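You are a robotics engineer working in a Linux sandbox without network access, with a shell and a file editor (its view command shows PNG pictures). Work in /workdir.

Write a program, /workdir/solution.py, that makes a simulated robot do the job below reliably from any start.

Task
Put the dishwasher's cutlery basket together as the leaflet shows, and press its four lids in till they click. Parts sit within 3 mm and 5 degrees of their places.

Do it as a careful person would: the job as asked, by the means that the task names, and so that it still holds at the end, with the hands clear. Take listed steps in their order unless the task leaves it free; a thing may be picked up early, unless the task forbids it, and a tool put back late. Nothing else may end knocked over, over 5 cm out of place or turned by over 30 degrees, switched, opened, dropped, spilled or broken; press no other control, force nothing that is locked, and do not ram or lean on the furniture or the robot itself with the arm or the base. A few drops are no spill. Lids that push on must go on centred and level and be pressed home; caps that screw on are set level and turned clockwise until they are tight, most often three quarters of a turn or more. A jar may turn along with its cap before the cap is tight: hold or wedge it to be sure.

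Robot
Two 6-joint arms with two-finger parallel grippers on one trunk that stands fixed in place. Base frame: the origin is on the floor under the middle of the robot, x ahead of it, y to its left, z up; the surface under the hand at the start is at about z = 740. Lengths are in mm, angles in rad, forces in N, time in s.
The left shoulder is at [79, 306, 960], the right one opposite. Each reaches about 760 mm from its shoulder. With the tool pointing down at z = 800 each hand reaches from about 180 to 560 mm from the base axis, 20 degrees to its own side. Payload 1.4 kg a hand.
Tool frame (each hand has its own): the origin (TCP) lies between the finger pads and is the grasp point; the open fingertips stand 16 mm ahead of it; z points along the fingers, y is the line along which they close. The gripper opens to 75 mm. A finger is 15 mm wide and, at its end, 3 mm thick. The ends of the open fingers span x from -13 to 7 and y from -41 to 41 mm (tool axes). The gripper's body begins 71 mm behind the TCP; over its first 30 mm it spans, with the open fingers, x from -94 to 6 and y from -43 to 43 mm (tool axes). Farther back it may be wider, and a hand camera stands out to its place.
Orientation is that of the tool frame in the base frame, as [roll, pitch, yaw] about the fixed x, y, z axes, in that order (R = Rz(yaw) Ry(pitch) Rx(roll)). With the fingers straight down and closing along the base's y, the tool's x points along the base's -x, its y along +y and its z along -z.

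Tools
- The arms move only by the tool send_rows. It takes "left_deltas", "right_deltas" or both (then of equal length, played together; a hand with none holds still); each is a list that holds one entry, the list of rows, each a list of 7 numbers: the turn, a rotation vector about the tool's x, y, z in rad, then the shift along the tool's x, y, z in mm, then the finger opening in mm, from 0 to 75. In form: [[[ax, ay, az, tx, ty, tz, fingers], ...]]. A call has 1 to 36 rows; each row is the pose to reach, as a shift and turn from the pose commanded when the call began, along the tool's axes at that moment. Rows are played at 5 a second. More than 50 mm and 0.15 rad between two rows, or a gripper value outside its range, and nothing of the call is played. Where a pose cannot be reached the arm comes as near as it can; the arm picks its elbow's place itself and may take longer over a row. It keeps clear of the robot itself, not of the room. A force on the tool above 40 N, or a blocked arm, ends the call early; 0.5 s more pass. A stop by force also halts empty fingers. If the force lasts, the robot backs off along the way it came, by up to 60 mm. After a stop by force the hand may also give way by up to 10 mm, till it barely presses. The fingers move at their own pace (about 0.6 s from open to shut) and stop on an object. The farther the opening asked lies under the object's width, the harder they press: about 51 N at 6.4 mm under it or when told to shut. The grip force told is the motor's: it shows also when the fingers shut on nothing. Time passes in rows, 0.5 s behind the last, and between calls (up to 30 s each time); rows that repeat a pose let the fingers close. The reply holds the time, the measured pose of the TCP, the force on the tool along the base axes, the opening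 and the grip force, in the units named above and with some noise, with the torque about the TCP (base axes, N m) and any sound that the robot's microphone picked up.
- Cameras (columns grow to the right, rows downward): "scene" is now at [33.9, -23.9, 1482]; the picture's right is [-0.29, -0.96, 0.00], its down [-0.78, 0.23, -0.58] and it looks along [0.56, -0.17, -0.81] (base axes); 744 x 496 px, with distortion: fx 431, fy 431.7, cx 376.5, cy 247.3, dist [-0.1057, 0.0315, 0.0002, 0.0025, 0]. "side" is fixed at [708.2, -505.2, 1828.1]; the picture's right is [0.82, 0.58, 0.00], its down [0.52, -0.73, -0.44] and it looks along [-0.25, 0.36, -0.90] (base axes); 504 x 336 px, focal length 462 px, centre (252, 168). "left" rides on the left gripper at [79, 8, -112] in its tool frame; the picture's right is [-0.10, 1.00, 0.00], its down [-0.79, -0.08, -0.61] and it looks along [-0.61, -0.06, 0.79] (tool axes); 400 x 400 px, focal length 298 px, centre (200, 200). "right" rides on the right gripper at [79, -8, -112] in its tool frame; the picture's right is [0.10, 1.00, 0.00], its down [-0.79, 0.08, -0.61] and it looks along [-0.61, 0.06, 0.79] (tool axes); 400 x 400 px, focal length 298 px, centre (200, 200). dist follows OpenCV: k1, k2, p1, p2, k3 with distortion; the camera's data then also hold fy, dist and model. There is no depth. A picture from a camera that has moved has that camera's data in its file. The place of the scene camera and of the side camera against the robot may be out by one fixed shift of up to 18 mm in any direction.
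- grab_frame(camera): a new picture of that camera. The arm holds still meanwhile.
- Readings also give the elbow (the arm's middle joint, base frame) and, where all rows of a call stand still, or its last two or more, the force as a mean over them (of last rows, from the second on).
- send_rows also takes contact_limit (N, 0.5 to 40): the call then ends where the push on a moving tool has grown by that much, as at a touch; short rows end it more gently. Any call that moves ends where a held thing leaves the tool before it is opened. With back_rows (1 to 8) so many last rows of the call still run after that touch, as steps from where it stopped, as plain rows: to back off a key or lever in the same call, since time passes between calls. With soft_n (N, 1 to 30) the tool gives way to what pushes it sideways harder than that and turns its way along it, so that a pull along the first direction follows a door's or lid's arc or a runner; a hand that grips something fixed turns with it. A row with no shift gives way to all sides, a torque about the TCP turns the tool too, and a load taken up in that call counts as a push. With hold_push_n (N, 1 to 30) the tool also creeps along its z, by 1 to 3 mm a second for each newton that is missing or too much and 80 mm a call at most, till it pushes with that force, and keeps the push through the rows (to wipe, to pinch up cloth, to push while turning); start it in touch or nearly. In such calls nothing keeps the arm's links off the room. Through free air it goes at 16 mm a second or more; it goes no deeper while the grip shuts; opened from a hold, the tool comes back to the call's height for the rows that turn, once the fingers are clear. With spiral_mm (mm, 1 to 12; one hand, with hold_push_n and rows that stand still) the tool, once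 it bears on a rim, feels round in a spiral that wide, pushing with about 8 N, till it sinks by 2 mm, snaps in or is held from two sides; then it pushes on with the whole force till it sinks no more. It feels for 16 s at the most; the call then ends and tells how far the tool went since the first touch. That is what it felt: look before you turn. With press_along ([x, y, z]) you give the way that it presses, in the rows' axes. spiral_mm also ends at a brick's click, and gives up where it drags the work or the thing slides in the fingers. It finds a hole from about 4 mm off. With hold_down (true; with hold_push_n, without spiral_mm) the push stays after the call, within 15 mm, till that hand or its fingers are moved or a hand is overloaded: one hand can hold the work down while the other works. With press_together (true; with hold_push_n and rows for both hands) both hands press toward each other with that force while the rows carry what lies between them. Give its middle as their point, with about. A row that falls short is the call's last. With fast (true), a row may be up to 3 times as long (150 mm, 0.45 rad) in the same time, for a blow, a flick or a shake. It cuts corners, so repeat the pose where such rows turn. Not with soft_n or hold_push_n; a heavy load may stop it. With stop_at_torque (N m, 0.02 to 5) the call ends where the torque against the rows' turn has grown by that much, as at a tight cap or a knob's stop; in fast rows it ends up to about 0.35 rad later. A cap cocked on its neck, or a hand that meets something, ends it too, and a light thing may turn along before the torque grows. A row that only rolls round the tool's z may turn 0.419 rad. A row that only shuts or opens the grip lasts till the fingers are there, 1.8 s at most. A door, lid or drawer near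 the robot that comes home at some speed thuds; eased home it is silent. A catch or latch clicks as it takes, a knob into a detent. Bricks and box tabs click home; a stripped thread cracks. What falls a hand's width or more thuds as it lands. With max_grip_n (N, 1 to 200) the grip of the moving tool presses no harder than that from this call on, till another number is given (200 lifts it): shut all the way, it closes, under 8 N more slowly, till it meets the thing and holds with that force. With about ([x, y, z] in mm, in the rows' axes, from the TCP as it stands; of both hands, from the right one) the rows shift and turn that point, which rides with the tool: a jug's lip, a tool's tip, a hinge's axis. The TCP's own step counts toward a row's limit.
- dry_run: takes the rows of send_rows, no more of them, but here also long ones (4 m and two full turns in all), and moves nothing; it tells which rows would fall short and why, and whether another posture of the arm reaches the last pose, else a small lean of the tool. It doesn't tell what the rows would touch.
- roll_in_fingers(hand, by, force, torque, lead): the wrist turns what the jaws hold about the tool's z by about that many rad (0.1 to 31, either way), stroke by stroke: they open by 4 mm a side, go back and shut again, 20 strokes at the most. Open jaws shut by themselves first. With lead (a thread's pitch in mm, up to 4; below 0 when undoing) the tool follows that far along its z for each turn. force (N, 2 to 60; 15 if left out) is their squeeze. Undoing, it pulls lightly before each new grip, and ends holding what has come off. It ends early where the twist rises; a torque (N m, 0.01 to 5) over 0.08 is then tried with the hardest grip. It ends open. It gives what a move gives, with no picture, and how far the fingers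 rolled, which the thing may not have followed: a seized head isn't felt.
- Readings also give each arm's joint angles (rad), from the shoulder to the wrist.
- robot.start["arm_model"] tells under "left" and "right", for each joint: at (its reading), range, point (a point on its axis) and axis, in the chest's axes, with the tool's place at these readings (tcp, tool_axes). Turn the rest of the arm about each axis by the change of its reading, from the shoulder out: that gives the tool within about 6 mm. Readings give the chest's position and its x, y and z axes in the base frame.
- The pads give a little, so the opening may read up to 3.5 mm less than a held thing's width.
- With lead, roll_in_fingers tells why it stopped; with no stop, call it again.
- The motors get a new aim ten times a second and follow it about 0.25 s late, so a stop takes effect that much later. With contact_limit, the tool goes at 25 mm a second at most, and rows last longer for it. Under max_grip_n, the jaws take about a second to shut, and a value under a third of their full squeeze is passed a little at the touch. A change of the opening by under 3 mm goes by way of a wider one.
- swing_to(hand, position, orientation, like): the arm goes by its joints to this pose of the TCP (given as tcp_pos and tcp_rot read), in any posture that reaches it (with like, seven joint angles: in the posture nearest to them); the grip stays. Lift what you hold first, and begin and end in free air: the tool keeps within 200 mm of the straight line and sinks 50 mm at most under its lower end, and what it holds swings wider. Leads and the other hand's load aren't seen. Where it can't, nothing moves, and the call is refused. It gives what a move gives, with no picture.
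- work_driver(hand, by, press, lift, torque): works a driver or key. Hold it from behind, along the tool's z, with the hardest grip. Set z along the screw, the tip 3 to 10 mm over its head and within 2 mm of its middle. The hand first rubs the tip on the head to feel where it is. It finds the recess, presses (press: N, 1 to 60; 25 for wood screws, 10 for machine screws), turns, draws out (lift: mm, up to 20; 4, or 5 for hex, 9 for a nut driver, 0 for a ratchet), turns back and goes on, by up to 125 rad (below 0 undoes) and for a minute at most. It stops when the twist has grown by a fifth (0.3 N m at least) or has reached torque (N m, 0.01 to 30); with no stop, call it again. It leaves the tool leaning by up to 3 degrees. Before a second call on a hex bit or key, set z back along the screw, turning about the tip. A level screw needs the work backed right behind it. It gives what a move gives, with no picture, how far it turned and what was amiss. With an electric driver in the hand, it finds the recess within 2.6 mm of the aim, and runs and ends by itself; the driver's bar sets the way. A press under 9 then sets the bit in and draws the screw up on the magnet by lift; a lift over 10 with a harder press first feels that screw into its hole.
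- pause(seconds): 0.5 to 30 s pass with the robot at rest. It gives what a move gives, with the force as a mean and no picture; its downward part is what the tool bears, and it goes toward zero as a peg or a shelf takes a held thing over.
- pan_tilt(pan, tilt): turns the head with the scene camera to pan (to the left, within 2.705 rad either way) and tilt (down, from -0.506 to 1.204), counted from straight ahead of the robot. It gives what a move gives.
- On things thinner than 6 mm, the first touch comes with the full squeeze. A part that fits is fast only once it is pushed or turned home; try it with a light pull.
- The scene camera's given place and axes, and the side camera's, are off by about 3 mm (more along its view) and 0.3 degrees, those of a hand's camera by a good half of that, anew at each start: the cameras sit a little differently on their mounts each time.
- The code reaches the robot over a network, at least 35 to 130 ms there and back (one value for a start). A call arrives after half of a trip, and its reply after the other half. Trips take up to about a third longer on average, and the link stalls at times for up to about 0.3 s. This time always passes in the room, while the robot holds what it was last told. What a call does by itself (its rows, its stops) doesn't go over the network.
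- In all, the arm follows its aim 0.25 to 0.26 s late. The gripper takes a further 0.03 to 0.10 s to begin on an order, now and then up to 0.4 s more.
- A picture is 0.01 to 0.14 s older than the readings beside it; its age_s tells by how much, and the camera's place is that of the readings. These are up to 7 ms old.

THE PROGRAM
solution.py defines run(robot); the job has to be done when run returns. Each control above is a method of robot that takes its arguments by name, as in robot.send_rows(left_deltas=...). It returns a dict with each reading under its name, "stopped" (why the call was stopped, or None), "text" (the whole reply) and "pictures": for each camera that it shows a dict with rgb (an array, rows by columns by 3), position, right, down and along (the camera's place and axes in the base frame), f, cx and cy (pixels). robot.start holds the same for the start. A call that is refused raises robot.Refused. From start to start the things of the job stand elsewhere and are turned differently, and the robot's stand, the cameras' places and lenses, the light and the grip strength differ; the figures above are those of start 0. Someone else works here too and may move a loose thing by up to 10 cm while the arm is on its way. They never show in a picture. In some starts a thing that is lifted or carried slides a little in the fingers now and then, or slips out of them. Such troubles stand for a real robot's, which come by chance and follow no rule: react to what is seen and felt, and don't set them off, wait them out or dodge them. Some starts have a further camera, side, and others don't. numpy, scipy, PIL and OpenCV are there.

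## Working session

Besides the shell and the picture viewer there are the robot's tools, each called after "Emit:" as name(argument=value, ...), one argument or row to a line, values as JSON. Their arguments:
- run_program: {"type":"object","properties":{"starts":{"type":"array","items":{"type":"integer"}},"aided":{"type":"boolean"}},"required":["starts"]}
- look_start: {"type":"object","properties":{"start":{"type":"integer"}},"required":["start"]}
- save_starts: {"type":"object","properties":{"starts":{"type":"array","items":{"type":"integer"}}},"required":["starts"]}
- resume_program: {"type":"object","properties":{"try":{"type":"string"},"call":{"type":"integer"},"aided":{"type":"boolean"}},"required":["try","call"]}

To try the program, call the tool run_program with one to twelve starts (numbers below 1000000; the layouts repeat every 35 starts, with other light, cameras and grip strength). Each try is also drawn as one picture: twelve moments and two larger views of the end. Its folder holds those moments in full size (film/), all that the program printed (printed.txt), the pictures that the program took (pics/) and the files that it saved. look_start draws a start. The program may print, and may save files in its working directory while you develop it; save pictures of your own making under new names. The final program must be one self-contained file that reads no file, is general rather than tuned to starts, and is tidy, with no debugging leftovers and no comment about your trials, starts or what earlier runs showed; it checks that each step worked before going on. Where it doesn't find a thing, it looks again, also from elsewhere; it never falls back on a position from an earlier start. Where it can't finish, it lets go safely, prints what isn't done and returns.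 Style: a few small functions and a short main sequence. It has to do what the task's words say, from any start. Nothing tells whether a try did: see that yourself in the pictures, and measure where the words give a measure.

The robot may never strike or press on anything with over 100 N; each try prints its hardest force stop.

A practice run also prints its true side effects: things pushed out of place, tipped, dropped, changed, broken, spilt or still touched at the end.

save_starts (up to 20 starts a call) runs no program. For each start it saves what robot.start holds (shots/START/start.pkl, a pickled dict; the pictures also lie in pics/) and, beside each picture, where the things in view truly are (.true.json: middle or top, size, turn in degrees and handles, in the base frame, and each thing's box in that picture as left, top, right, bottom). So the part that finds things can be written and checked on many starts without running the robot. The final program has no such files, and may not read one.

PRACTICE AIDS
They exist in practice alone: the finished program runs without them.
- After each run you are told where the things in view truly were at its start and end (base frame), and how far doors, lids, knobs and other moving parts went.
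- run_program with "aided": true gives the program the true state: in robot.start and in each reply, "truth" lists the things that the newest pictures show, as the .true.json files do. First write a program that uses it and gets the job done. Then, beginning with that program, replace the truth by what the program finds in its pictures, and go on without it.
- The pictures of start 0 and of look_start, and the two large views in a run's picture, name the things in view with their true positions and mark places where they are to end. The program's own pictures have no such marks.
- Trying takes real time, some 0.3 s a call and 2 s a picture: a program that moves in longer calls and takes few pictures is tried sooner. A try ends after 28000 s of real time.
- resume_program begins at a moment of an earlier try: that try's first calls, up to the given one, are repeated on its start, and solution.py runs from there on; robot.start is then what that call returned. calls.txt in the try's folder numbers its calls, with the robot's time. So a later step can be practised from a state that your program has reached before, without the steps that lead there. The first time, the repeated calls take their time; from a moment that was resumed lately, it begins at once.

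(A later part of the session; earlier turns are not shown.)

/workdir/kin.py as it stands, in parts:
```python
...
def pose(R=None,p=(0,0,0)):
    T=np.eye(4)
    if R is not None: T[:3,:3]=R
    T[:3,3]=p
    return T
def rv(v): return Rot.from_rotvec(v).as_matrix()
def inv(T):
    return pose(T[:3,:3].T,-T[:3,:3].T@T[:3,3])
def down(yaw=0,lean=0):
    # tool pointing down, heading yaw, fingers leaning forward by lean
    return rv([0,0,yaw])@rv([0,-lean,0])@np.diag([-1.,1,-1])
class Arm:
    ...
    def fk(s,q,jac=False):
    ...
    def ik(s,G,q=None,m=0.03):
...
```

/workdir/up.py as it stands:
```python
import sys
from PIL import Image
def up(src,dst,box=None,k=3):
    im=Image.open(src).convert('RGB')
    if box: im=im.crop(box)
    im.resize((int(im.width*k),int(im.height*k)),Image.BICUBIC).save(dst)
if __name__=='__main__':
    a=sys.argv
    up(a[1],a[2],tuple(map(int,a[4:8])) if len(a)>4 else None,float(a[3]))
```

```bash
cd /workdir; ls -R runs | head -80; cut -c1-700 runs/003_start11/printed.txt; cat runs/003_start11/calls.txt | cut -c1-200
```

```text
runs:
003_start11

runs/003_start11:
a0.pkl
a1.pkl
a2.pkl
a3.pkl
a4.pkl
a5.pkl
a6.pkl
a7.pkl
a8.pkl
calls.txt
film
film.png
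pics
printed.txt
solution.py

runs/003_start11/film:
00_0s.png
01_0s.png
02_5s.png
03_5s.png
04_5s.png
05_11s.png
06_11s.png
07_17s.png
08_17s.png
09_17s.png
10_20s.png
11_20s.png

runs/003_start11/pics:
000_left.json
000_left.png
000_right.json
000_right.png
000_scene.json
000_scene.png
000_side.json
000_side.png
003_right.json
003_right.png
006_right.json
006_right.png
008_right.json
008_right.png
010_right.json
010_right.png
012_right.json
012_right.png
015_right.json
015_right.png
017_right.json
017_right.png
020_right.json
020_right.png
022_right.json
022_right.png
/workdir/runs/003_start11 2 ['Refused', 'start']
[{'name': 'dishwasher cutlery basket', 'centre': [401.0, -50.0, 787.0], 'size': [202.0, 110.0, 95.0], 'yaw': -91.0, 'tilt': 0, 'foot_top_z': [740.0, 835.0]}, {'name': 'basket divider', 'centre': [375.0, 184.0, 787.0], 'size': [103.0, 3.0, 83.0], 'yaw': 13.0, 'tilt': 0, 'foot_top_z': [746.0, 829.0]}, {'name': 'basket divider', 'centre': [384.0, 145.0, 787.0], 'size': [103.0, 3.0, 83.0], 'yaw': 13.0, 'tilt': 0, 'foot_top_z': [746.0, 829.0]}, {'name': 'basket divider', 'centre': [393.0, 106.0, 787.0], 'size': [103.0, 3.0, 83.0], 'yaw': 13.0, 'tilt': 0, 'foot_top_z': [746.0, 829.0]}, {'name': 'basket handle', 'centre': [458.0, -286.0, 813.0], 'size': [195.0, 10.0, 134.0], 'yaw': -1.0, 'tilt': 0,
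left t 3.2 cmd [ 300.  330. 1000.] off [0.4 0.5 0.3] [-0.7 -0.2 -0.2] F [-3.0, -0.5, -1.3] w 75.4 None
time: 3.2
left_tcp_pos: [300.4, 330.5, 1000.3]
left_tcp_rot: [3.129, 0.004, -3.138]
left_ft_force: [-3.0, -0.5, -1.3]
left_wrist_torque: [0.05, -0.01, 0.02]
left_grip_width: 75.4
left_gripper_force: 0.1
left_joint angles: [-0.099, 0.051, 0.0, 1.691, 1.395, 1.583, -0.096]
left_elbow: [91.7, 303.5, 1223.3]
right_tcp_pos: [332.2, -212.0, 985.4]
right_tcp_rot: [3.135, -0.002, 3.14]
right_ft_force: [0.0, -0.2, 1.5]
right_wrist_torque: [0.0, -0.01, 0.02]
right_grip_width: 75.0
right_gripper_force: 0.0
right_joint angles: [0.267, 0.215, 0.0, 1.566, 1.361, 1.564, 0.271]
right_elbow: [133.8, -279.8, 1216.7]
left joints allow a turn about the tool's z of: [2.094, -2.269]
chest position: [0.0, -0.0, 960.2]
chest axes: [[1.0, 0.0, 0.0], [0.0, 1.0, 0.0], [0.0, 0.0, 1.0]]
dict_keys(['stopped', 'text', 'time', 'left_tcp_pos', 'left_tcp_rot', 'left_ft_force', 'left_wrist_torque', 'left_grip_width', 'left_gripper_force', 'left_joint angles', 'left_elbow', 'right_tcp_pos', 'right_tcp_rot', 'right_ft_force', 'right_wrist_torque', 'right_grip_width', 'right_gripper_force', 'right_joint angles', 'right_elbow', "left joints allow a turn about the tool's z of", 'chest position', 'chest axes', 'truth', 'pictures']) []
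{'stopped': None, 'text': 'right hand would fall short: row 1 (row 1: joint 4 at its end (1 is at the shoulder); short by 305.0 mm and 0.0 rad; no clear posture reaches the last pose from here)', 'right hand would fall short': 'row 1 (row 1: joint 4 at its end (1 is at the shoulder); short by 305.0 mm and 0.0 rad; no clear posture reaches the last pose from here)', 'truth': [{'name': 'dishwasher cutlery basket', 'centre': [401.0, -50.0, 787.0], 'size': [202.0, 110.0, 95.0], 'yaw': -91.0, 'tilt': 0, 'foot_top_z': [740.0, 835.0]}, {'name': 'basket divider', 'centre': [375.0, 184.0, 787.0], 'size': [103.0, 3.0, 83.0], 'yaw': 13.0, 'tilt': 0, 'foot_top_z': [746.0, 829.0]}, {'name': 'basket divid
taken
dict_keys(['stopped', 'text', 'taken', 'truth', 'pictures'])
right t 5.4 cmd [382.1 -92.5 936. ] off [ -7.4 -15.9   6.8] [-0.3 -1.9  2.5] F [-7.6, -5.1, -3.0] w 75.0 None
right t 6.7 cmd [406.1 -32.  896. ] off [-15.7 -41.8  21.3] [ 0.  -2.  -1.7] F [-9.2, -6.8, -2.4] w 75.0 None
right t 7.7 cmd [417.  -69.4 881.4] off [-26.3  -8.1  33.4] [-3.5 -6.5 15.1] F [-5.3, -2.7, -0.4] w 75.0 None
right t 10.3 cmd [382.3 -91.1 886. ] off [-29.2   2.4  22.8] [ 1.8 -3.2 16.4] F [4.3, 2.8, 1.2] w 75.0 None
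right t 11.9 cmd [392.  -41.6 876. ] off [-16.9  -2.3  33.1] [ 3.  -3.  16.6] F [-5.7, -7.1, -2.1] w 75.0 None
right t 14.5 cmd [ 395.4 -223.1  918. ] off [-66.8   3.1  18.8] [ 1.8 -5.6 15.1] F [3.1, 1.5, 0.6] w 75.0 None
right t 16.7 cmd [ 429.  -282.8  923.4] off [-84.2  -3.1  17.9] [ 7.7 -3.2 14.3] F [-0.3, 2.4, 0.6] w 75.0 None
right t 20.1 cmd [ 258.4 -232.   806. ] off [-52.1  42.2   8.4] [-5.1 -6.1 14.5] F [1.4, -0.9, 1.1] w 75.0 None
1 3.2 s send_rows
2 3.4 s dry_run
3 3.5 s grab_frame
4 5.4 s send_rows
5 5.5 s grab_frame
6 6.7 s send_rows
7 6.9 s grab_frame
8 7.7 s send_rows
9 7.9 s grab_frame
10 10.3 s send_rows
11 10.4 s grab_frame
12 11.9 s send_rows
13 12.0 s grab_frame
14 14.5 s send_rows
15 14.6 s grab_frame
16 16.7 s send_rows
17 16.8 s grab_frame
18 20.1 s send_rows
19 20.2 s grab_frame
```

```bash
cd /workdir; cat > mont.py <<'E'
import sys
from PIL import Image, ImageDraw
def mont(files,dst,cols=3,k=1.0,box=None):
    ims=[Image.open(f).convert('RGB') for f in files]
    if box: ims=[i.crop(box) for i in ims]
    w,h=int(ims[0].width*k),int(ims[0].height*k)
    M=Image.new('RGB',(w*cols,h*((len(ims)+cols-1)//cols)))
    for i,(im,f) in enumerate(zip(ims,files)):
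        im=im.resize((w,h),Image.BICUBIC); ImageDraw.Draw(im).text((3,3),f.split('/')[-1],fill=(255,0,0)); M.paste(im,(w*(i%cols),h*(i//cols)))
    M.save(dst)
if __name__=='__main__':
    mont(sys.argv[4:],sys.argv[1],int(sys.argv[2]),float(sys.argv[3]))
E
python3 mont.py v/a.png 4 1 runs/003_start11/pics/0{06,08,10,12,15,17,20,22}_right.png; python3 -c "
import pickle;r=pickle.load(open('runs/003_start11/a1.pkl','rb'));print(r['taken'],{k:v for k,v in r['pictures']['right'].items() if k!='rgb'})"
```

```text
 {'position': array([ 317.2, -134.1, 1065.4]), 'right': array([-0.3925,  0.9197,  0.0096]), 'down': array([0.8009, 0.3366, 0.4954]), 'along': array([ 0.4524,  0.2022, -0.8686]), 'f': 297.5, 'cx': 200.0, 'cy': 200.0, 'age_s': 0.1}
```

View /workdir/v/a.png

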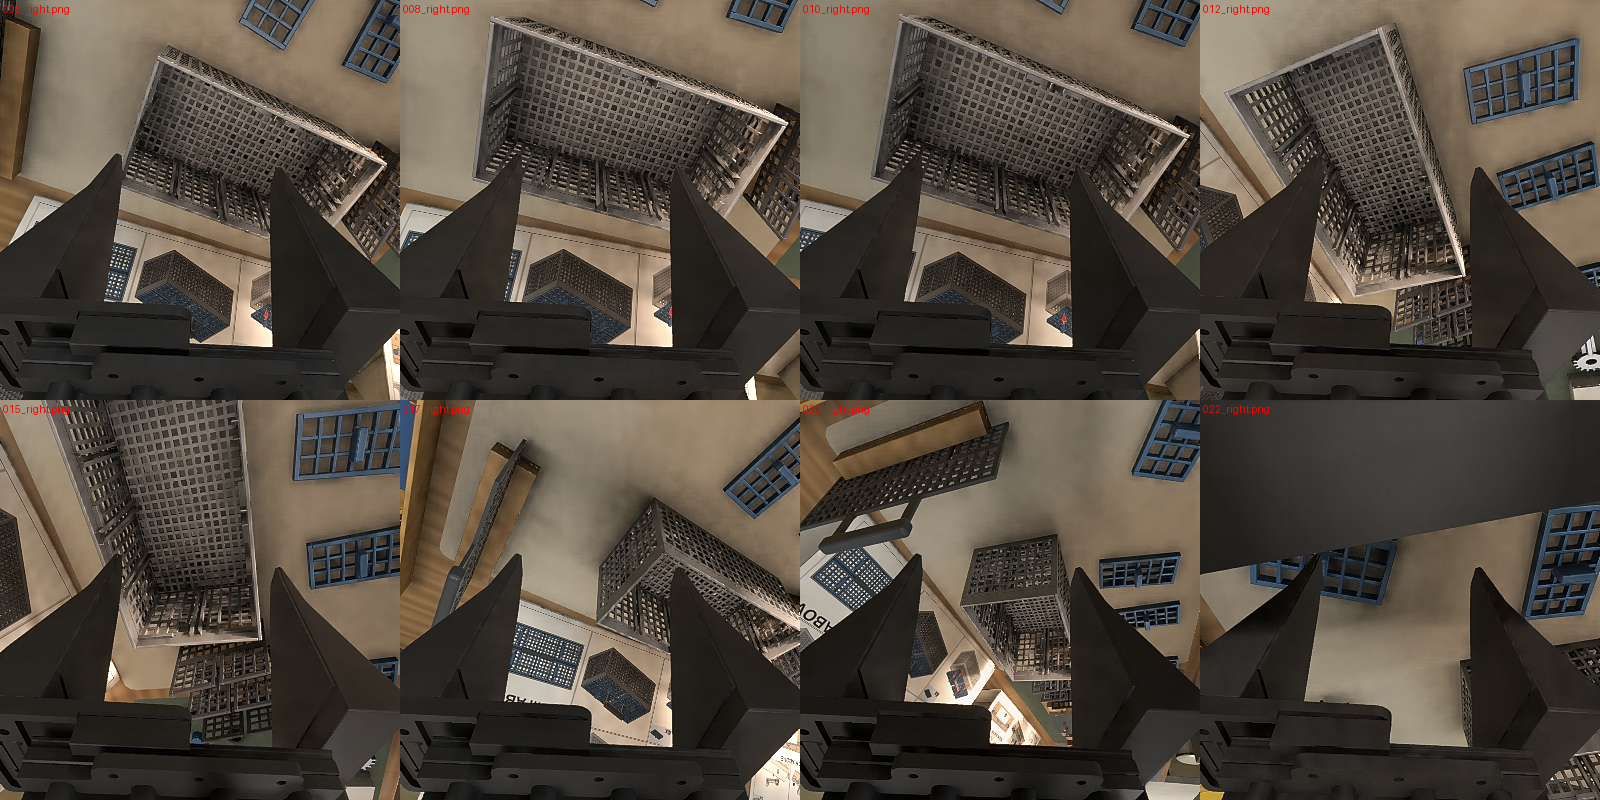

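```bash
cd /workdir; python3 up.py runs/003_start11/pics/008_right.png v/a.png 3.5 60 0 400 260
cat > ex.py <<'E'
import numpy as np, pickle, cv2
from kin import *
def tcp(r,h): return pose(Rot.from_euler('xyz',r[h+'_tcp_rot']).as_matrix(),r[h+'_tcp_pos'])
def diff(A,B):
    D=inv(A)@B
    return np.r_[Rot.from_matrix(D[:3,:3]).as_rotvec(),D[:3,3]]
def look(pos,yaw,lean,h):
    R=down(np.radians(yaw),np.radians(lean))
    return pose(R,np.array(pos)-R@np.array([79,8 if h=='left' else -8,-112]))
def at(pos,yaw,lean): return pose(down(np.radians(yaw),np.radians(lean)),pos)
class Hand:
    def __init__(s,robot,h):
        s.robot=robot;s.h=h;s.r=robot.start;s.cmd=tcp(s.r,h);s.g=75.;s.n=0;s.arm=Arm(robot.start,h)
    def go(s,G,g=None,step=25,turn=.12,hold=1,show=True,**kw):
        q,e=s.arm.ik(G)
        if e>1: print('UNREACH',G[:3,3].round(),e.round(1),q.round(2)); G=s.arm.fk(q)
        if g is not None: s.g=g
        d=diff(s.cmd,G)
        n=int(np.ceil(max(np.linalg.norm(d[3:])/step,np.linalg.norm(d[:3])/turn,1e-6)))
        n=min(n,36-hold)
        rows=[list(d*(i+1)/n)+[s.g] for i in range(n)]+[list(d)+[s.g]]*hold
        s.r=s.robot.send_rows(**{s.h+'_deltas':[[[float(x) for x in r] for r in rows]]},**kw)
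        s.cmd=G.copy()
        if show:
            e=tcp(s.r,s.h)
            print(s.h,'t',s.r['time'],'cmd',G[:3,3].round(1),'off',(e[:3,3]-G[:3,3]).round(1),np.degrees(diff(G,e)[:3]).round(1),'F',s.r[s.h+'_ft_force'],'w',s.r[s.h+'_grip_width'],s.r['stopped'],[l for l in s.r['text'].split('\n') if not l.startswith(('time','left_','right_','chest','left joints','right joints','head'))])
        return s.r
    def snap(s,name):
        r=s.robot.grab_frame(camera=s.h)
        r['reading']=s.r
        pickle.dump(r,open(name+'.pkl','wb'))
        return r
E
cat > solution.py <<'E'
import sys; sys.path.insert(0,'/workdir')
from ex import *
def run(robot):
    R=Hand(robot,'right');L=Hand(robot,'left')
    L.go(at([300,330,1000],0,0))
    k=0
    # basket centre 401,-50 rim 835
    R.go(at([380,-100,920],0,0),g=50)
    for pos,yaw,lean in [((400,-50,860),0,0),((420,-50,835),0,10),((430,-70,830),20,20),((420,-30,830),-10,20),((401,0,850),60,0),((401,10,835),80,10),((401,10,835),90,25),((401,-100,870),60,0)]:
        R.go(at(pos,yaw,lean));R.snap(f'a{k}');k+=1
    R.go(at([380,-150,950],0,0),g=75)
    # handle centre 458,-286, top 880
    for pos,yaw,lean in [((440,-250,910),-60,10),((440,-230,880),-80,20),((440,-200,860),-85,30),((400,-200,920),0,0),((350,-286,880),0,30),((330,-200,880),0,0),((300,-69,780),0,10),((330,-69,790),0,40)]:
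        R.go(at(pos,yaw,lean));R.snap(f'a{k}');k+=1
    R.go(at([330,-200,980],0,0))
    for pos,yaw,lean in [((375,200,880),-70,10),((375,215,850),-77,30),((375,235,820),-77,45),((330,200,880),0,0),((380,145,850),13,0)]:
        L.go(at(pos,yaw,lean));L.snap(f'a{k}');k+=1
E
```

```text
(no output)
```

View /workdir/v/a.png

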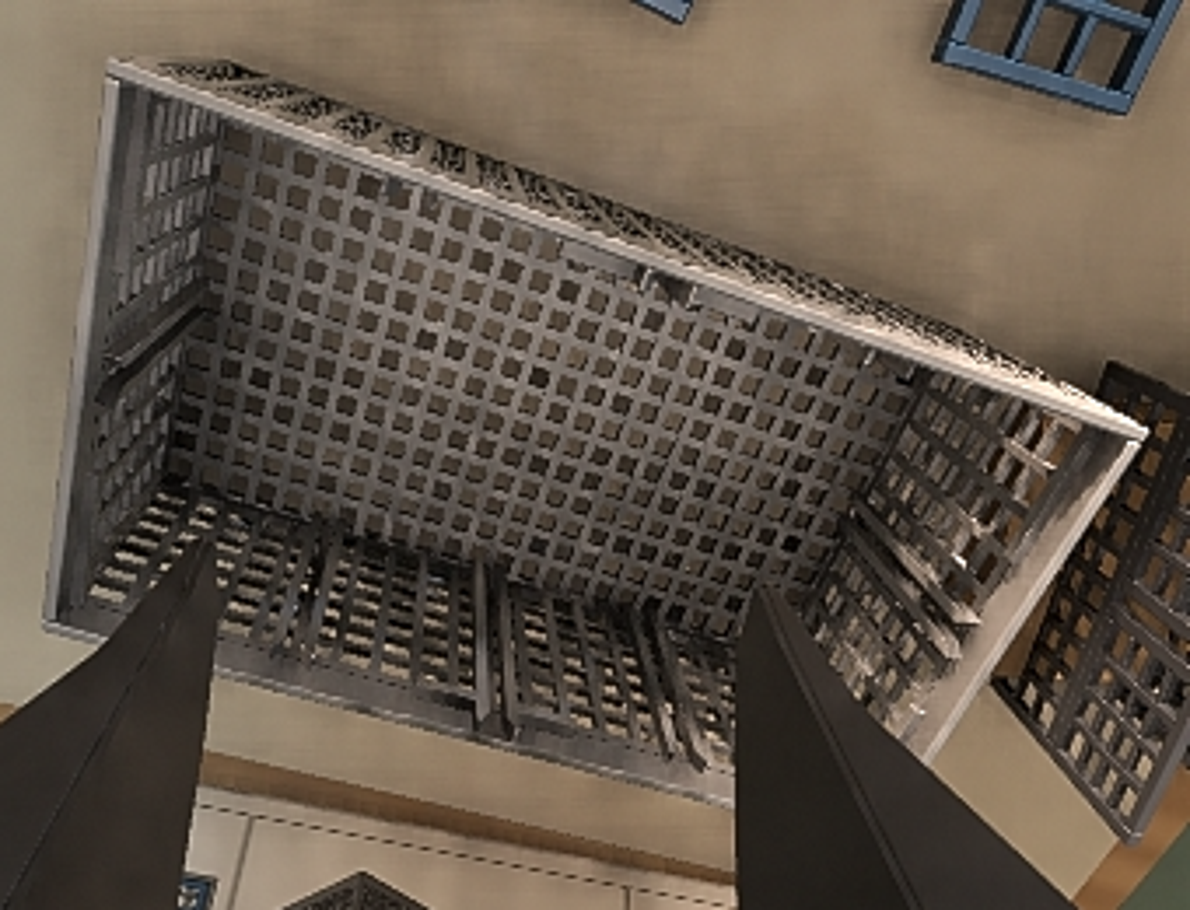

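Emit:
run_program(
  starts=[11],
)

```text
start 11: the program ran to its end; ended at 56 s after 46 calls; force stops 0; side effects: none; picture: runs/004_start11/film.png
truly, at the start (base frame, mm): dishwasher cutlery basket middle [401.0, -50.0, 787.0], turned -91.0 degrees; basket divider middle [375.0, 184.0, 787.0], turned 13.0 degrees; basket divider middle [384.0, 145.0, 787.0], turned 13.0 degrees; basket divider middle [393.0, 106.0, 787.0], turned 13.0 degrees; basket handle middle [458.0, -286.0, 813.0], turned -1.0 degrees; slotted basket lid middle [237.0, 199.0, 751.0], turned -175.0 degrees; slotted basket lid middle [248.0, 34.0, 751.0], turned 4.0 degrees; slotted basket lid middle [259.0, -69.0, 751.0], turned -5.0 degrees; slotted basket lid middle [221.0, -239.0, 751.0], turned 66.0 degrees; handle stand middle [458.0, -286.0, 751.0], turned -1.0 degrees; divider stand middle [384.0, 145.0, 751.0], turned 13.0 degrees; spacer ring middle [400.0, 253.0, 744.0], turned -90.0 degrees; track shoe middle [460.0, 253.0, 746.0], turned -90.0 degrees; bamboo linen tray middle [400.0, -505.0, 762.0], turned -90.0 degrees; leaflet middle [649.0, -30.0, 873.0], turned -88.0 degrees; spacer ring middle [400.0, 311.0, 744.0], turned -90.0 degrees
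truly, at the end (base frame, mm): dishwasher cutlery basket middle [404.0, -50.0, 787.0], turned -90.0 degrees; basket divider middle [375.0, 184.0, 787.0], turned 13.0 degrees; basket divider middle [384.0, 145.0, 787.0], turned 13.0 degrees; basket divider middle [393.0, 106.0, 787.0], turned 13.0 degrees; basket handle middle [458.0, -286.0, 813.0], turned -1.0 degrees; slotted basket lid middle [237.0, 199.0, 751.0], turned -175.0 degrees; slotted basket lid middle [248.0, 34.0, 751.0], turned 4.0 degrees; slotted basket lid middle [259.0, -69.0, 751.0], turned -5.0 degrees; slotted basket lid middle [221.0, -239.0, 751.0], turned 66.0 degrees; divider stand middle [384.0, 145.0, 751.0], turned 13.0 degrees; spacer ring middle [400.0, 253.0, 744.0], turned -90.0 degrees; spacer ring middle [400.0, 311.0, 744.0], turned -90.0 degrees; track shoe middle [460.0, 311.0, 746.0], turned -90.0 degrees; toothed window arm middle [308.0, 330.0, 746.0], turned -93.0 degrees; toothed window arm middle [224.0, 330.0, 746.0], turned -88.0 degrees; handle stand middle [458.0, -286.0, 751.0], turned -1.0 degrees
.4  0.1] F [-3.4, -2.4, -1.3] w 49.9 None []
right t 6.9 cmd [400. -50. 860.] off [-1.8 -1.7  3.2] [-0.4  0.3  0.1] F [-2.2, -2.0, -0.3] w 49.9 None []
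right t 8.3 cmd [420. -50. 835.] off [-1.2 -2.2 -6.5] [0.4 1.1 0.1] F [4.5, 2.3, -1.3] w 49.9 None []
right t 10.1 cmd [430. -70. 830.] off [-2.   1.3 -4.4] [0.1 1.  0. ] F [4.4, 3.8, 0.2] w 49.9 None []
right t 12.1 cmd [420. -30. 830.] off [-1.   0.7  3.5] [-0.6  0.1  0.1] F [-0.5, -2.0, 1.8] w 49.9 None []
right t 15.3 cmd [401.   0. 850.] off [ 1.8 -1.9  4.2] [ 0.5 -0.3  0.6] F [-3.5, -3.9, 0.5] w 49.9 None []
right t 17.1 cmd [401.  10. 835.] off [ 0.3 -1.7 -6.1] [-0.2  0.7  0.5] F [3.4, 2.7, -0.7] w 49.9 None []
right t 18.7 cmd [401.  10. 835.] off [-0.8  0.2 -4.4] [-0.2  0.7  0.3] F [3.9, 3.4, -0.9] w 49.9 None []
right t 20.9 cmd [ 401. -100.  870.] off [-0.1  1.5  3.6] [ 0.1 -0.5 -0.4] F [-2.9, -2.2, -1.0] w 49.9 None []
right t 23.7 cmd [ 380. -150.  950.] off [ 1.   2.  -4.2] [ 0.1  0.4 -0.4] F [2.1, 2.5, -0.2] w 75.1 None []
right t 26.3 cmd [ 440. -250.  910.] off [0.3 1.2 1.6] [-0.2  0.2 -0.6] F [0.8, 0.0, 3.0] w 75.1 None []
right t 28.1 cmd [ 440. -230.  880.] off [ 3.4 -0.2  4.5] [-0.8  0.3  0.2] F [-2.9, -0.9, 0.7] w 75.1 None []
right t 29.5 cmd [ 440. -200.  860.] off [-1.3 -0.2  0.8] [-0.1  0.6  0.1] F [-5.8, -2.6, -0.9] w 75.1 None []
right t 33.1 cmd [ 400. -200.  920.] off [-0.8  1.3  0.9] [ 0.2 -0.5  0.2] F [-4.1, -0.6, -0.2] w 75.1 None []
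right t 35.0 cmd [ 350. -286.  880.] off [ 2.5  0.7 -0.6] [0.3 0.3 0.1] F [5.1, 1.1, -0.4] w 75.1 None []
right t 37.0 cmd [ 330. -200.  880.] off [-1.5 -1.6  3.6] [ 0.2 -0.  -0. ] F [-3.1, -1.4, -0.9] w 75.1 None []
right t 39.4 cmd [300. -69. 780.] off [-3.8 -1.   5.2] [-0.3  0.2 -0.2] F [-1.4, -2.5, 2.5] w 75.1 None []
right t 41.4 cmd [330. -69. 790.] off [-1.4  0.9 -3. ] [0.1 0.9 0.3] F [2.6, 1.9, -1.6] w 75.1 None []
right t 44.4 cmd [ 330. -200.  980.] off [-0.2 -1.1  1.4] [ 0.2 -0.1  0.2] F [-3.9, -0.8, -2.5] w 75.1 None []
left t 47.4 cmd [375. 200. 880.] off [0.7 1.2 3.8] [-0.4  0.  -0.5] F [-1.2, 1.5, 0.9] w 75.4 None []
left t 49.2 cmd [375. 215. 850.] off [-0.1 -0.8 -0.9] [ 0.4  0.7 -0.4] F [2.2, -0.4, -0.2] w 75.4 None []
left t 50.8 cmd [375. 235. 820.] off [-0.3  0.6  1.8] [-0.3  0.7 -0. ] F [-1.2, -0.2, 0.4] w 75.4 None []
left t 54.4 cmd [330. 200. 880.] off [-1.5  1.   0.5] [ 0.1 -0.1  0.2] F [-0.6, 1.5, -0.6] w 75.4 None []
left t 56.1 cmd [380. 145. 850.] off [-1.7  1.5  3.8] [0.1 0.  0.1] F [-4.1, 2.3, -0.3] w 75.4 None []
```

```bash
cd /workdir; ls runs/004_start11/pics | grep png | tr '\n' ' '; P=runs/004_start11/pics; F=($(ls $P/*_right.png | tail -n +2)); python3 mont.py v/a.png 2 1.9 ${F[0]} ${F[2]} ${F[5]} ${F[6]};  python3 mont.py v/b.png 3 1.3 ${F[8]} ${F[9]} ${F[10]} ${F[12]} ${F[14]} ${F[15]}; F=($(ls $P/*_left.png | tail -n +2)); python3 mont.py v/c.png 2 1.6 ${F[1]} ${F[2]} ${F[3]} ${F[4]}
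```

```text
000_left.png 000_right.png 000_scene.png 000_side.png 005_right.png 007_right.png 009_right.png 012_right.png 014_right.png 016_right.png 019_right.png 021_right.png 025_right.png 027_right.png 030_right.png 032_right.png 035_right.png 037_right.png 039_right.png 042_right.png 046_left.png 048_left.png 050_left.png 053_left.png 055_left.png 
```

View /workdir/v/a.png

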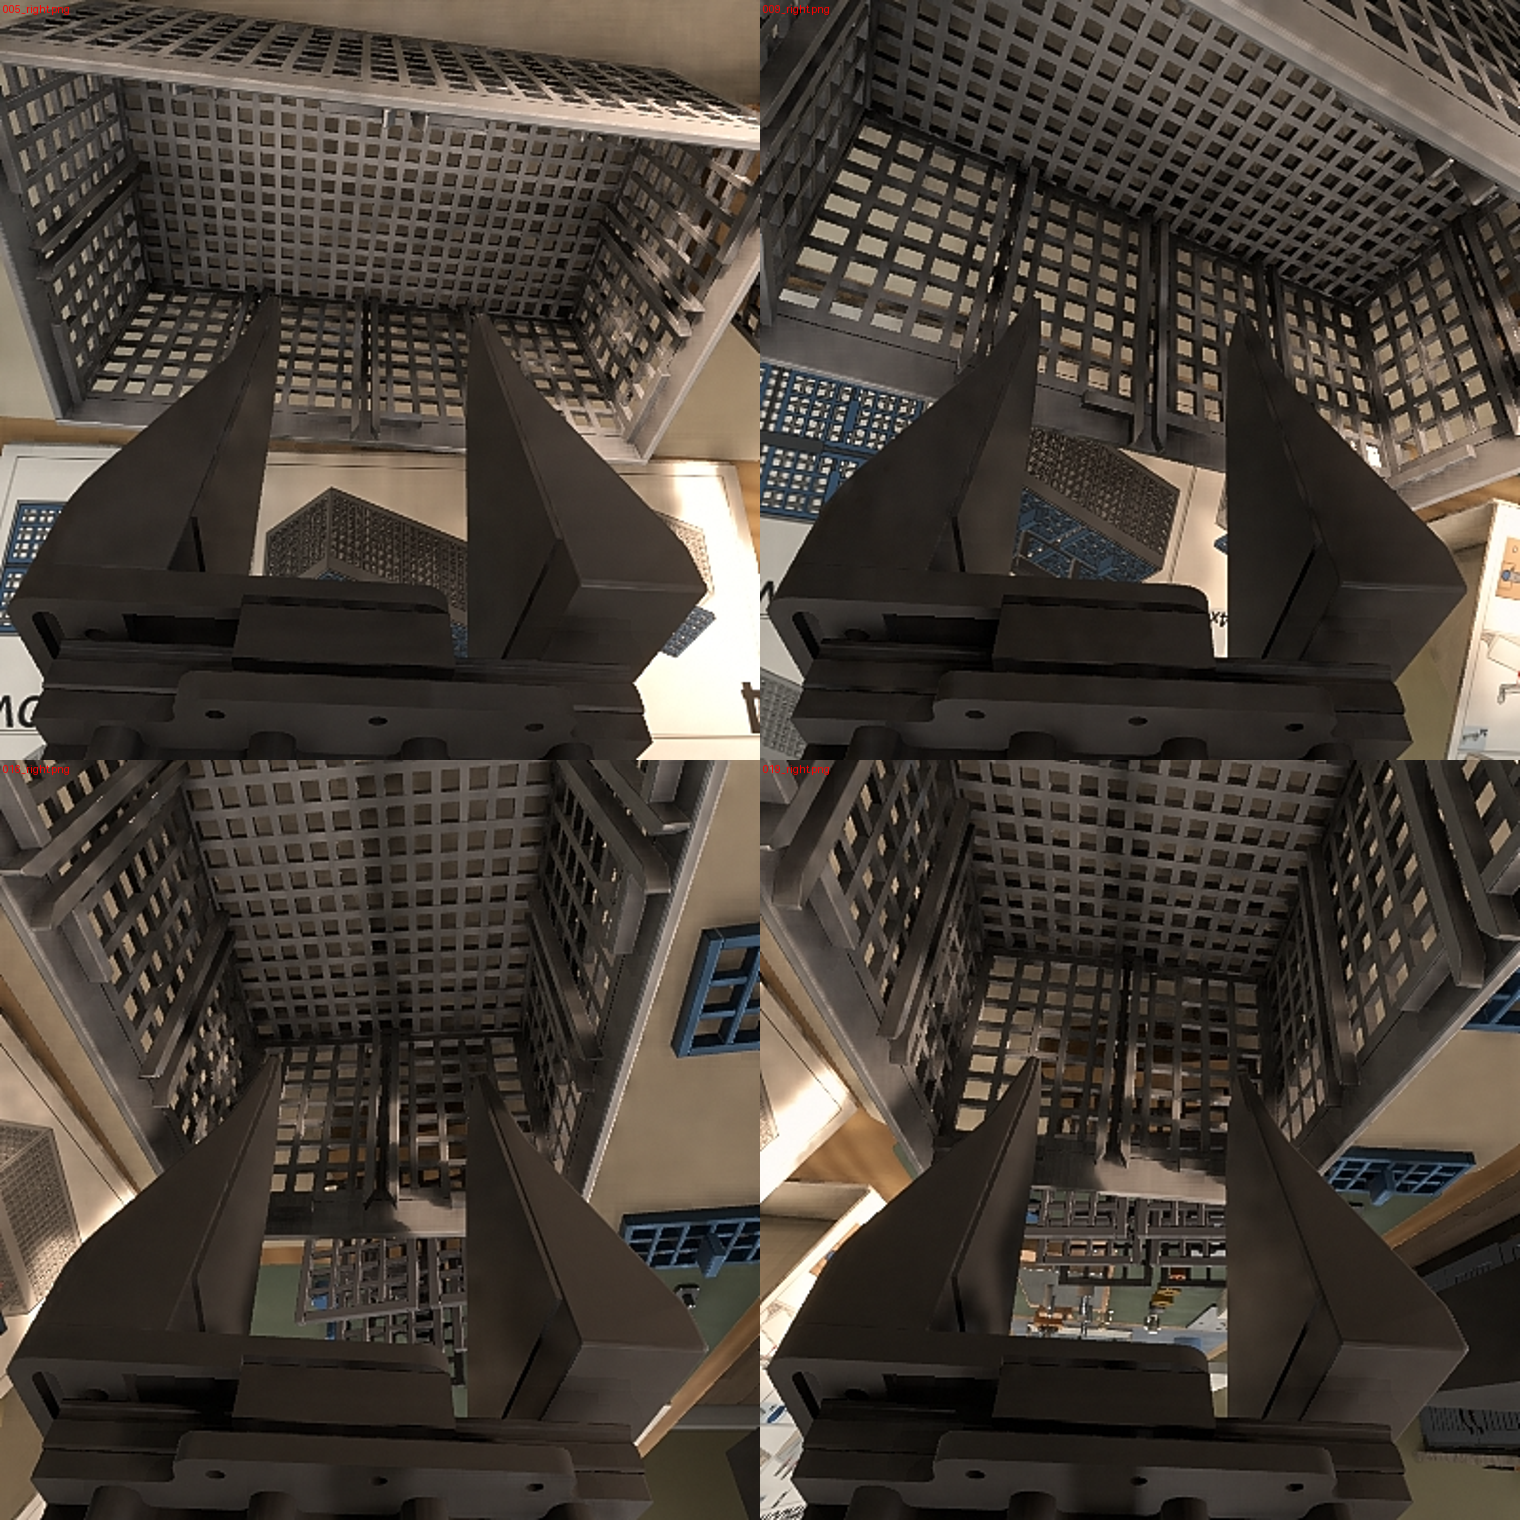

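View /workdir/v/b.png

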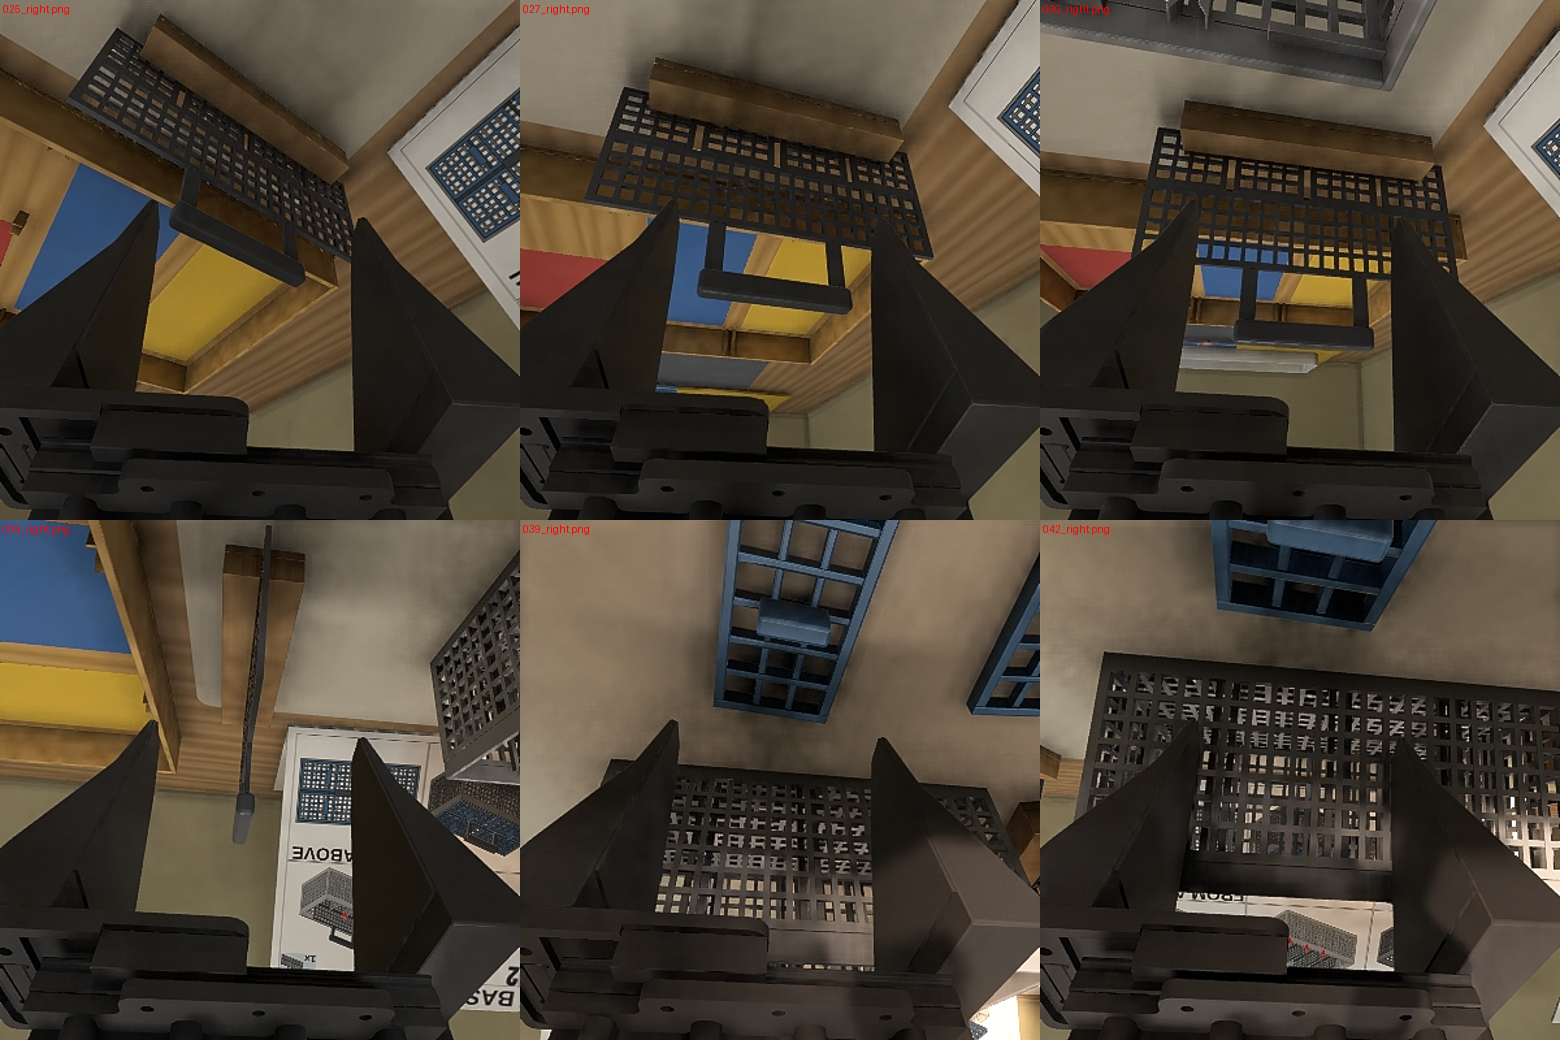

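View /workdir/v/c.png

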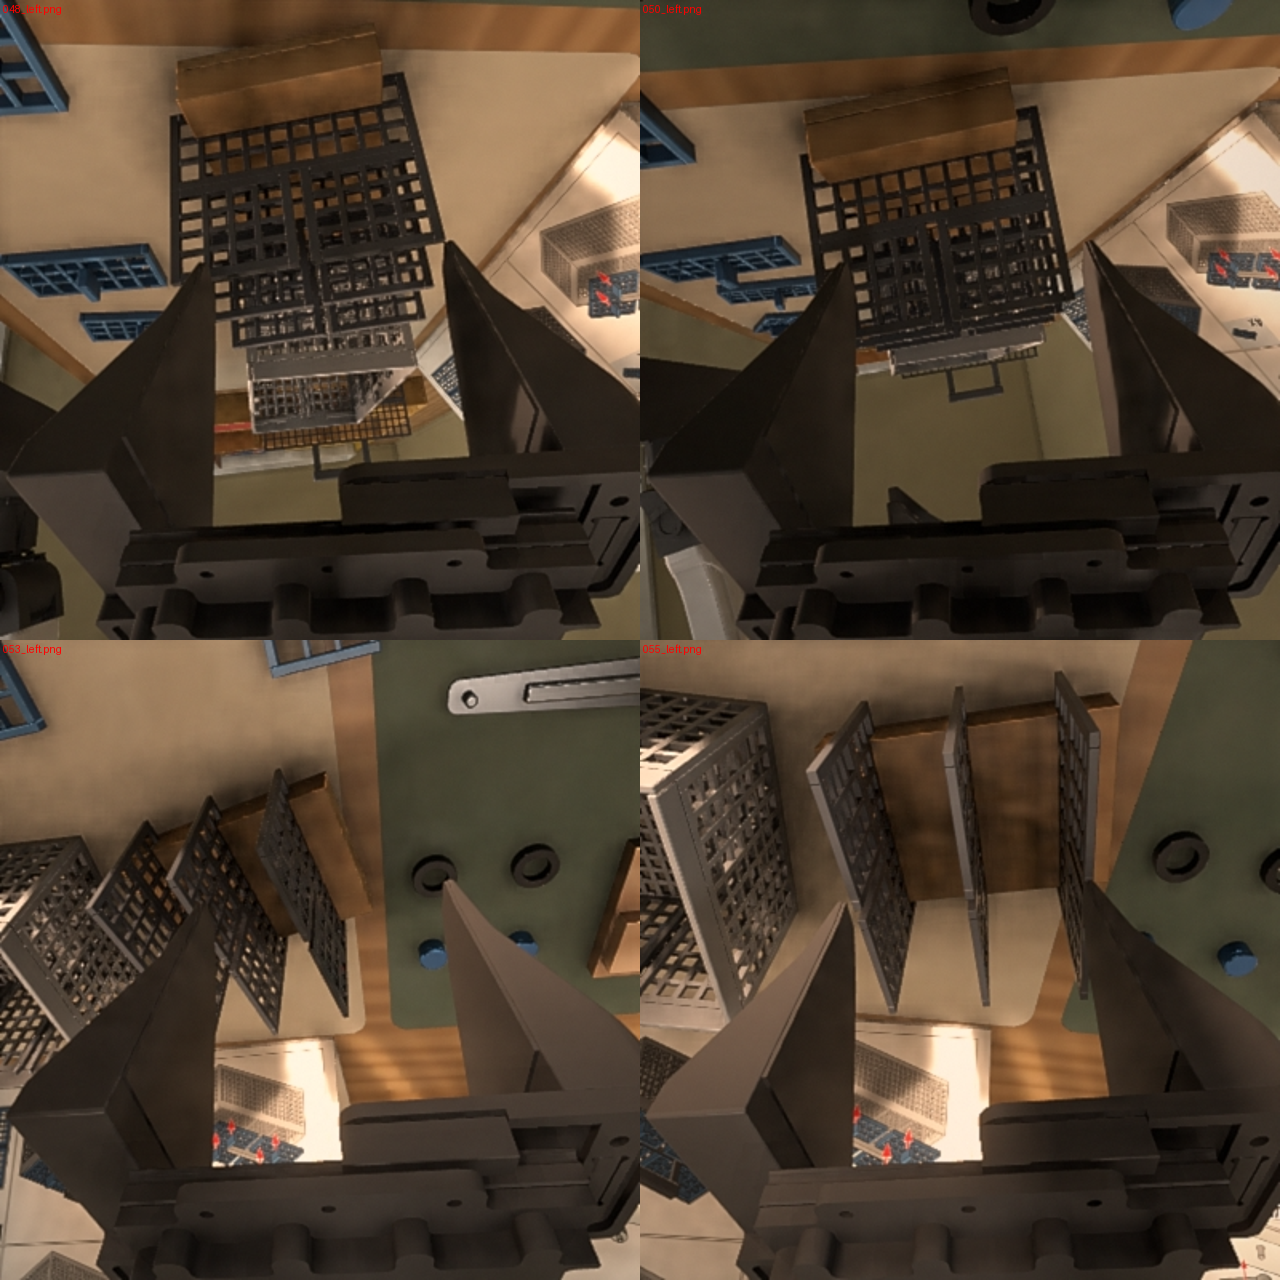

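```bash
cd /workdir; cat > geo.py <<'E'
import numpy as np, cv2, pickle, json
from kin import *
from scipy.optimize import least_squares
def load(p):
    r=pickle.load(open(p,'rb')); return list(r['pictures'].values())[0]
def campose(p):
    return pose(Rot.from_matrix(np.c_[p['right'],p['down'],p['along']]).as_matrix(),p['position'])
def proj(p,T,X):
    Y=np.asarray(X,float)@T[:3,:3].T+T[:3,3]
    return Y[...,:2]/Y[...,2:]*p['f']+[p['cx']-.5,p['cy']-.5]
def pnp(p,T0,X,uv):
    def mk(x): return T0@pose(rv(x[:3]),x[3:])
    r=least_squares(lambda x:(proj(p,mk(x),X)-uv).ravel(),np.zeros(6))
    return mk(r.x),r.fun
def rect(p,T,o,u,v,ur,vr,k=6,grid=10,gain=1):
    a=np.arange(ur[0],ur[1],1/k);b=np.arange(vr[1],vr[0],-1/k)
    X=np.array(o,float)+a[None,:,None]*np.array(u)+b[:,None,None]*np.array(v)
    m=proj(p,T,X).astype(np.float32)
    im=cv2.remap(p['rgb'],m[...,0],m[...,1],cv2.INTER_CUBIC)
    im=np.ascontiguousarray((255*np.clip(im/255.,0,1)**gain).astype(np.uint8))
    for x in range(int(np.ceil(ur[0]/grid))*grid,int(ur[1]),grid):
        c=int(round((x-ur[0])*k)); im[::6,c]=(255,0,0); cv2.putText(im,str(x),(c+1,10),0,.35,(255,255,0))
    for y in range(int(np.ceil(vr[0]/grid))*grid,int(vr[1]),grid):
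        c=min(int(round((vr[1]-y)*k)),im.shape[0]-1); im[c,::6]=(255,0,0); cv2.putText(im,str(y),(1,c-1),0,.35,(255,255,0))
    return im
def save(f,im): cv2.imwrite(f,im[...,::-1])
E
python3 - <<'E'
from geo import *
p=load('runs/003_start11/a2.pkl')
B=pose(rv([0,0,np.radians(-91)]),[401,-50,740])
T0=inv(campose(p))@B
X=np.array([[101,-55,95],[-101,-55,95],[101,55,95],[-101,55,95]])
print(proj(p,T0,X))
uv=np.array([[108,60],[1147,431],[44,630]])/3.5+[60,0]-.5
print(uv)
T,f=pnp(p,T0,X[:3],uv); print(f, np.degrees(Rot.from_matrix((inv(T0)@T)[:3,:3]).as_rotvec()),(inv(T0)@T)[:3,3])
save('v/a.png',np.vstack([rect(p,T,[0,0,3],[1,0,0],[0,1,0],(-110,110),(-60,60),6),rect(p,T,[0,52,0],[1,0,0],[0,0,1],(-110,110),(-5,105),6,gain=.6)]))
E
```

```text
[[ 96.22468221  21.61162082]
 [385.98396491 126.23736888]
 [ 74.57900631 181.53195414]
 [309.93978576 244.46336661]]
[[ 90.35714286  16.64285714]
 [387.21428571 122.64285714]
 [ 72.07142857 179.5       ]]
[ 1.39124268e-11  2.18243201e-11 -4.08704182e-11 -7.23332505e-12
  2.44426701e-11  8.52651283e-14] [-2.31176112 -1.085032    0.1904863 ] [ 3.64582024 -6.03823651  1.59722674]
```

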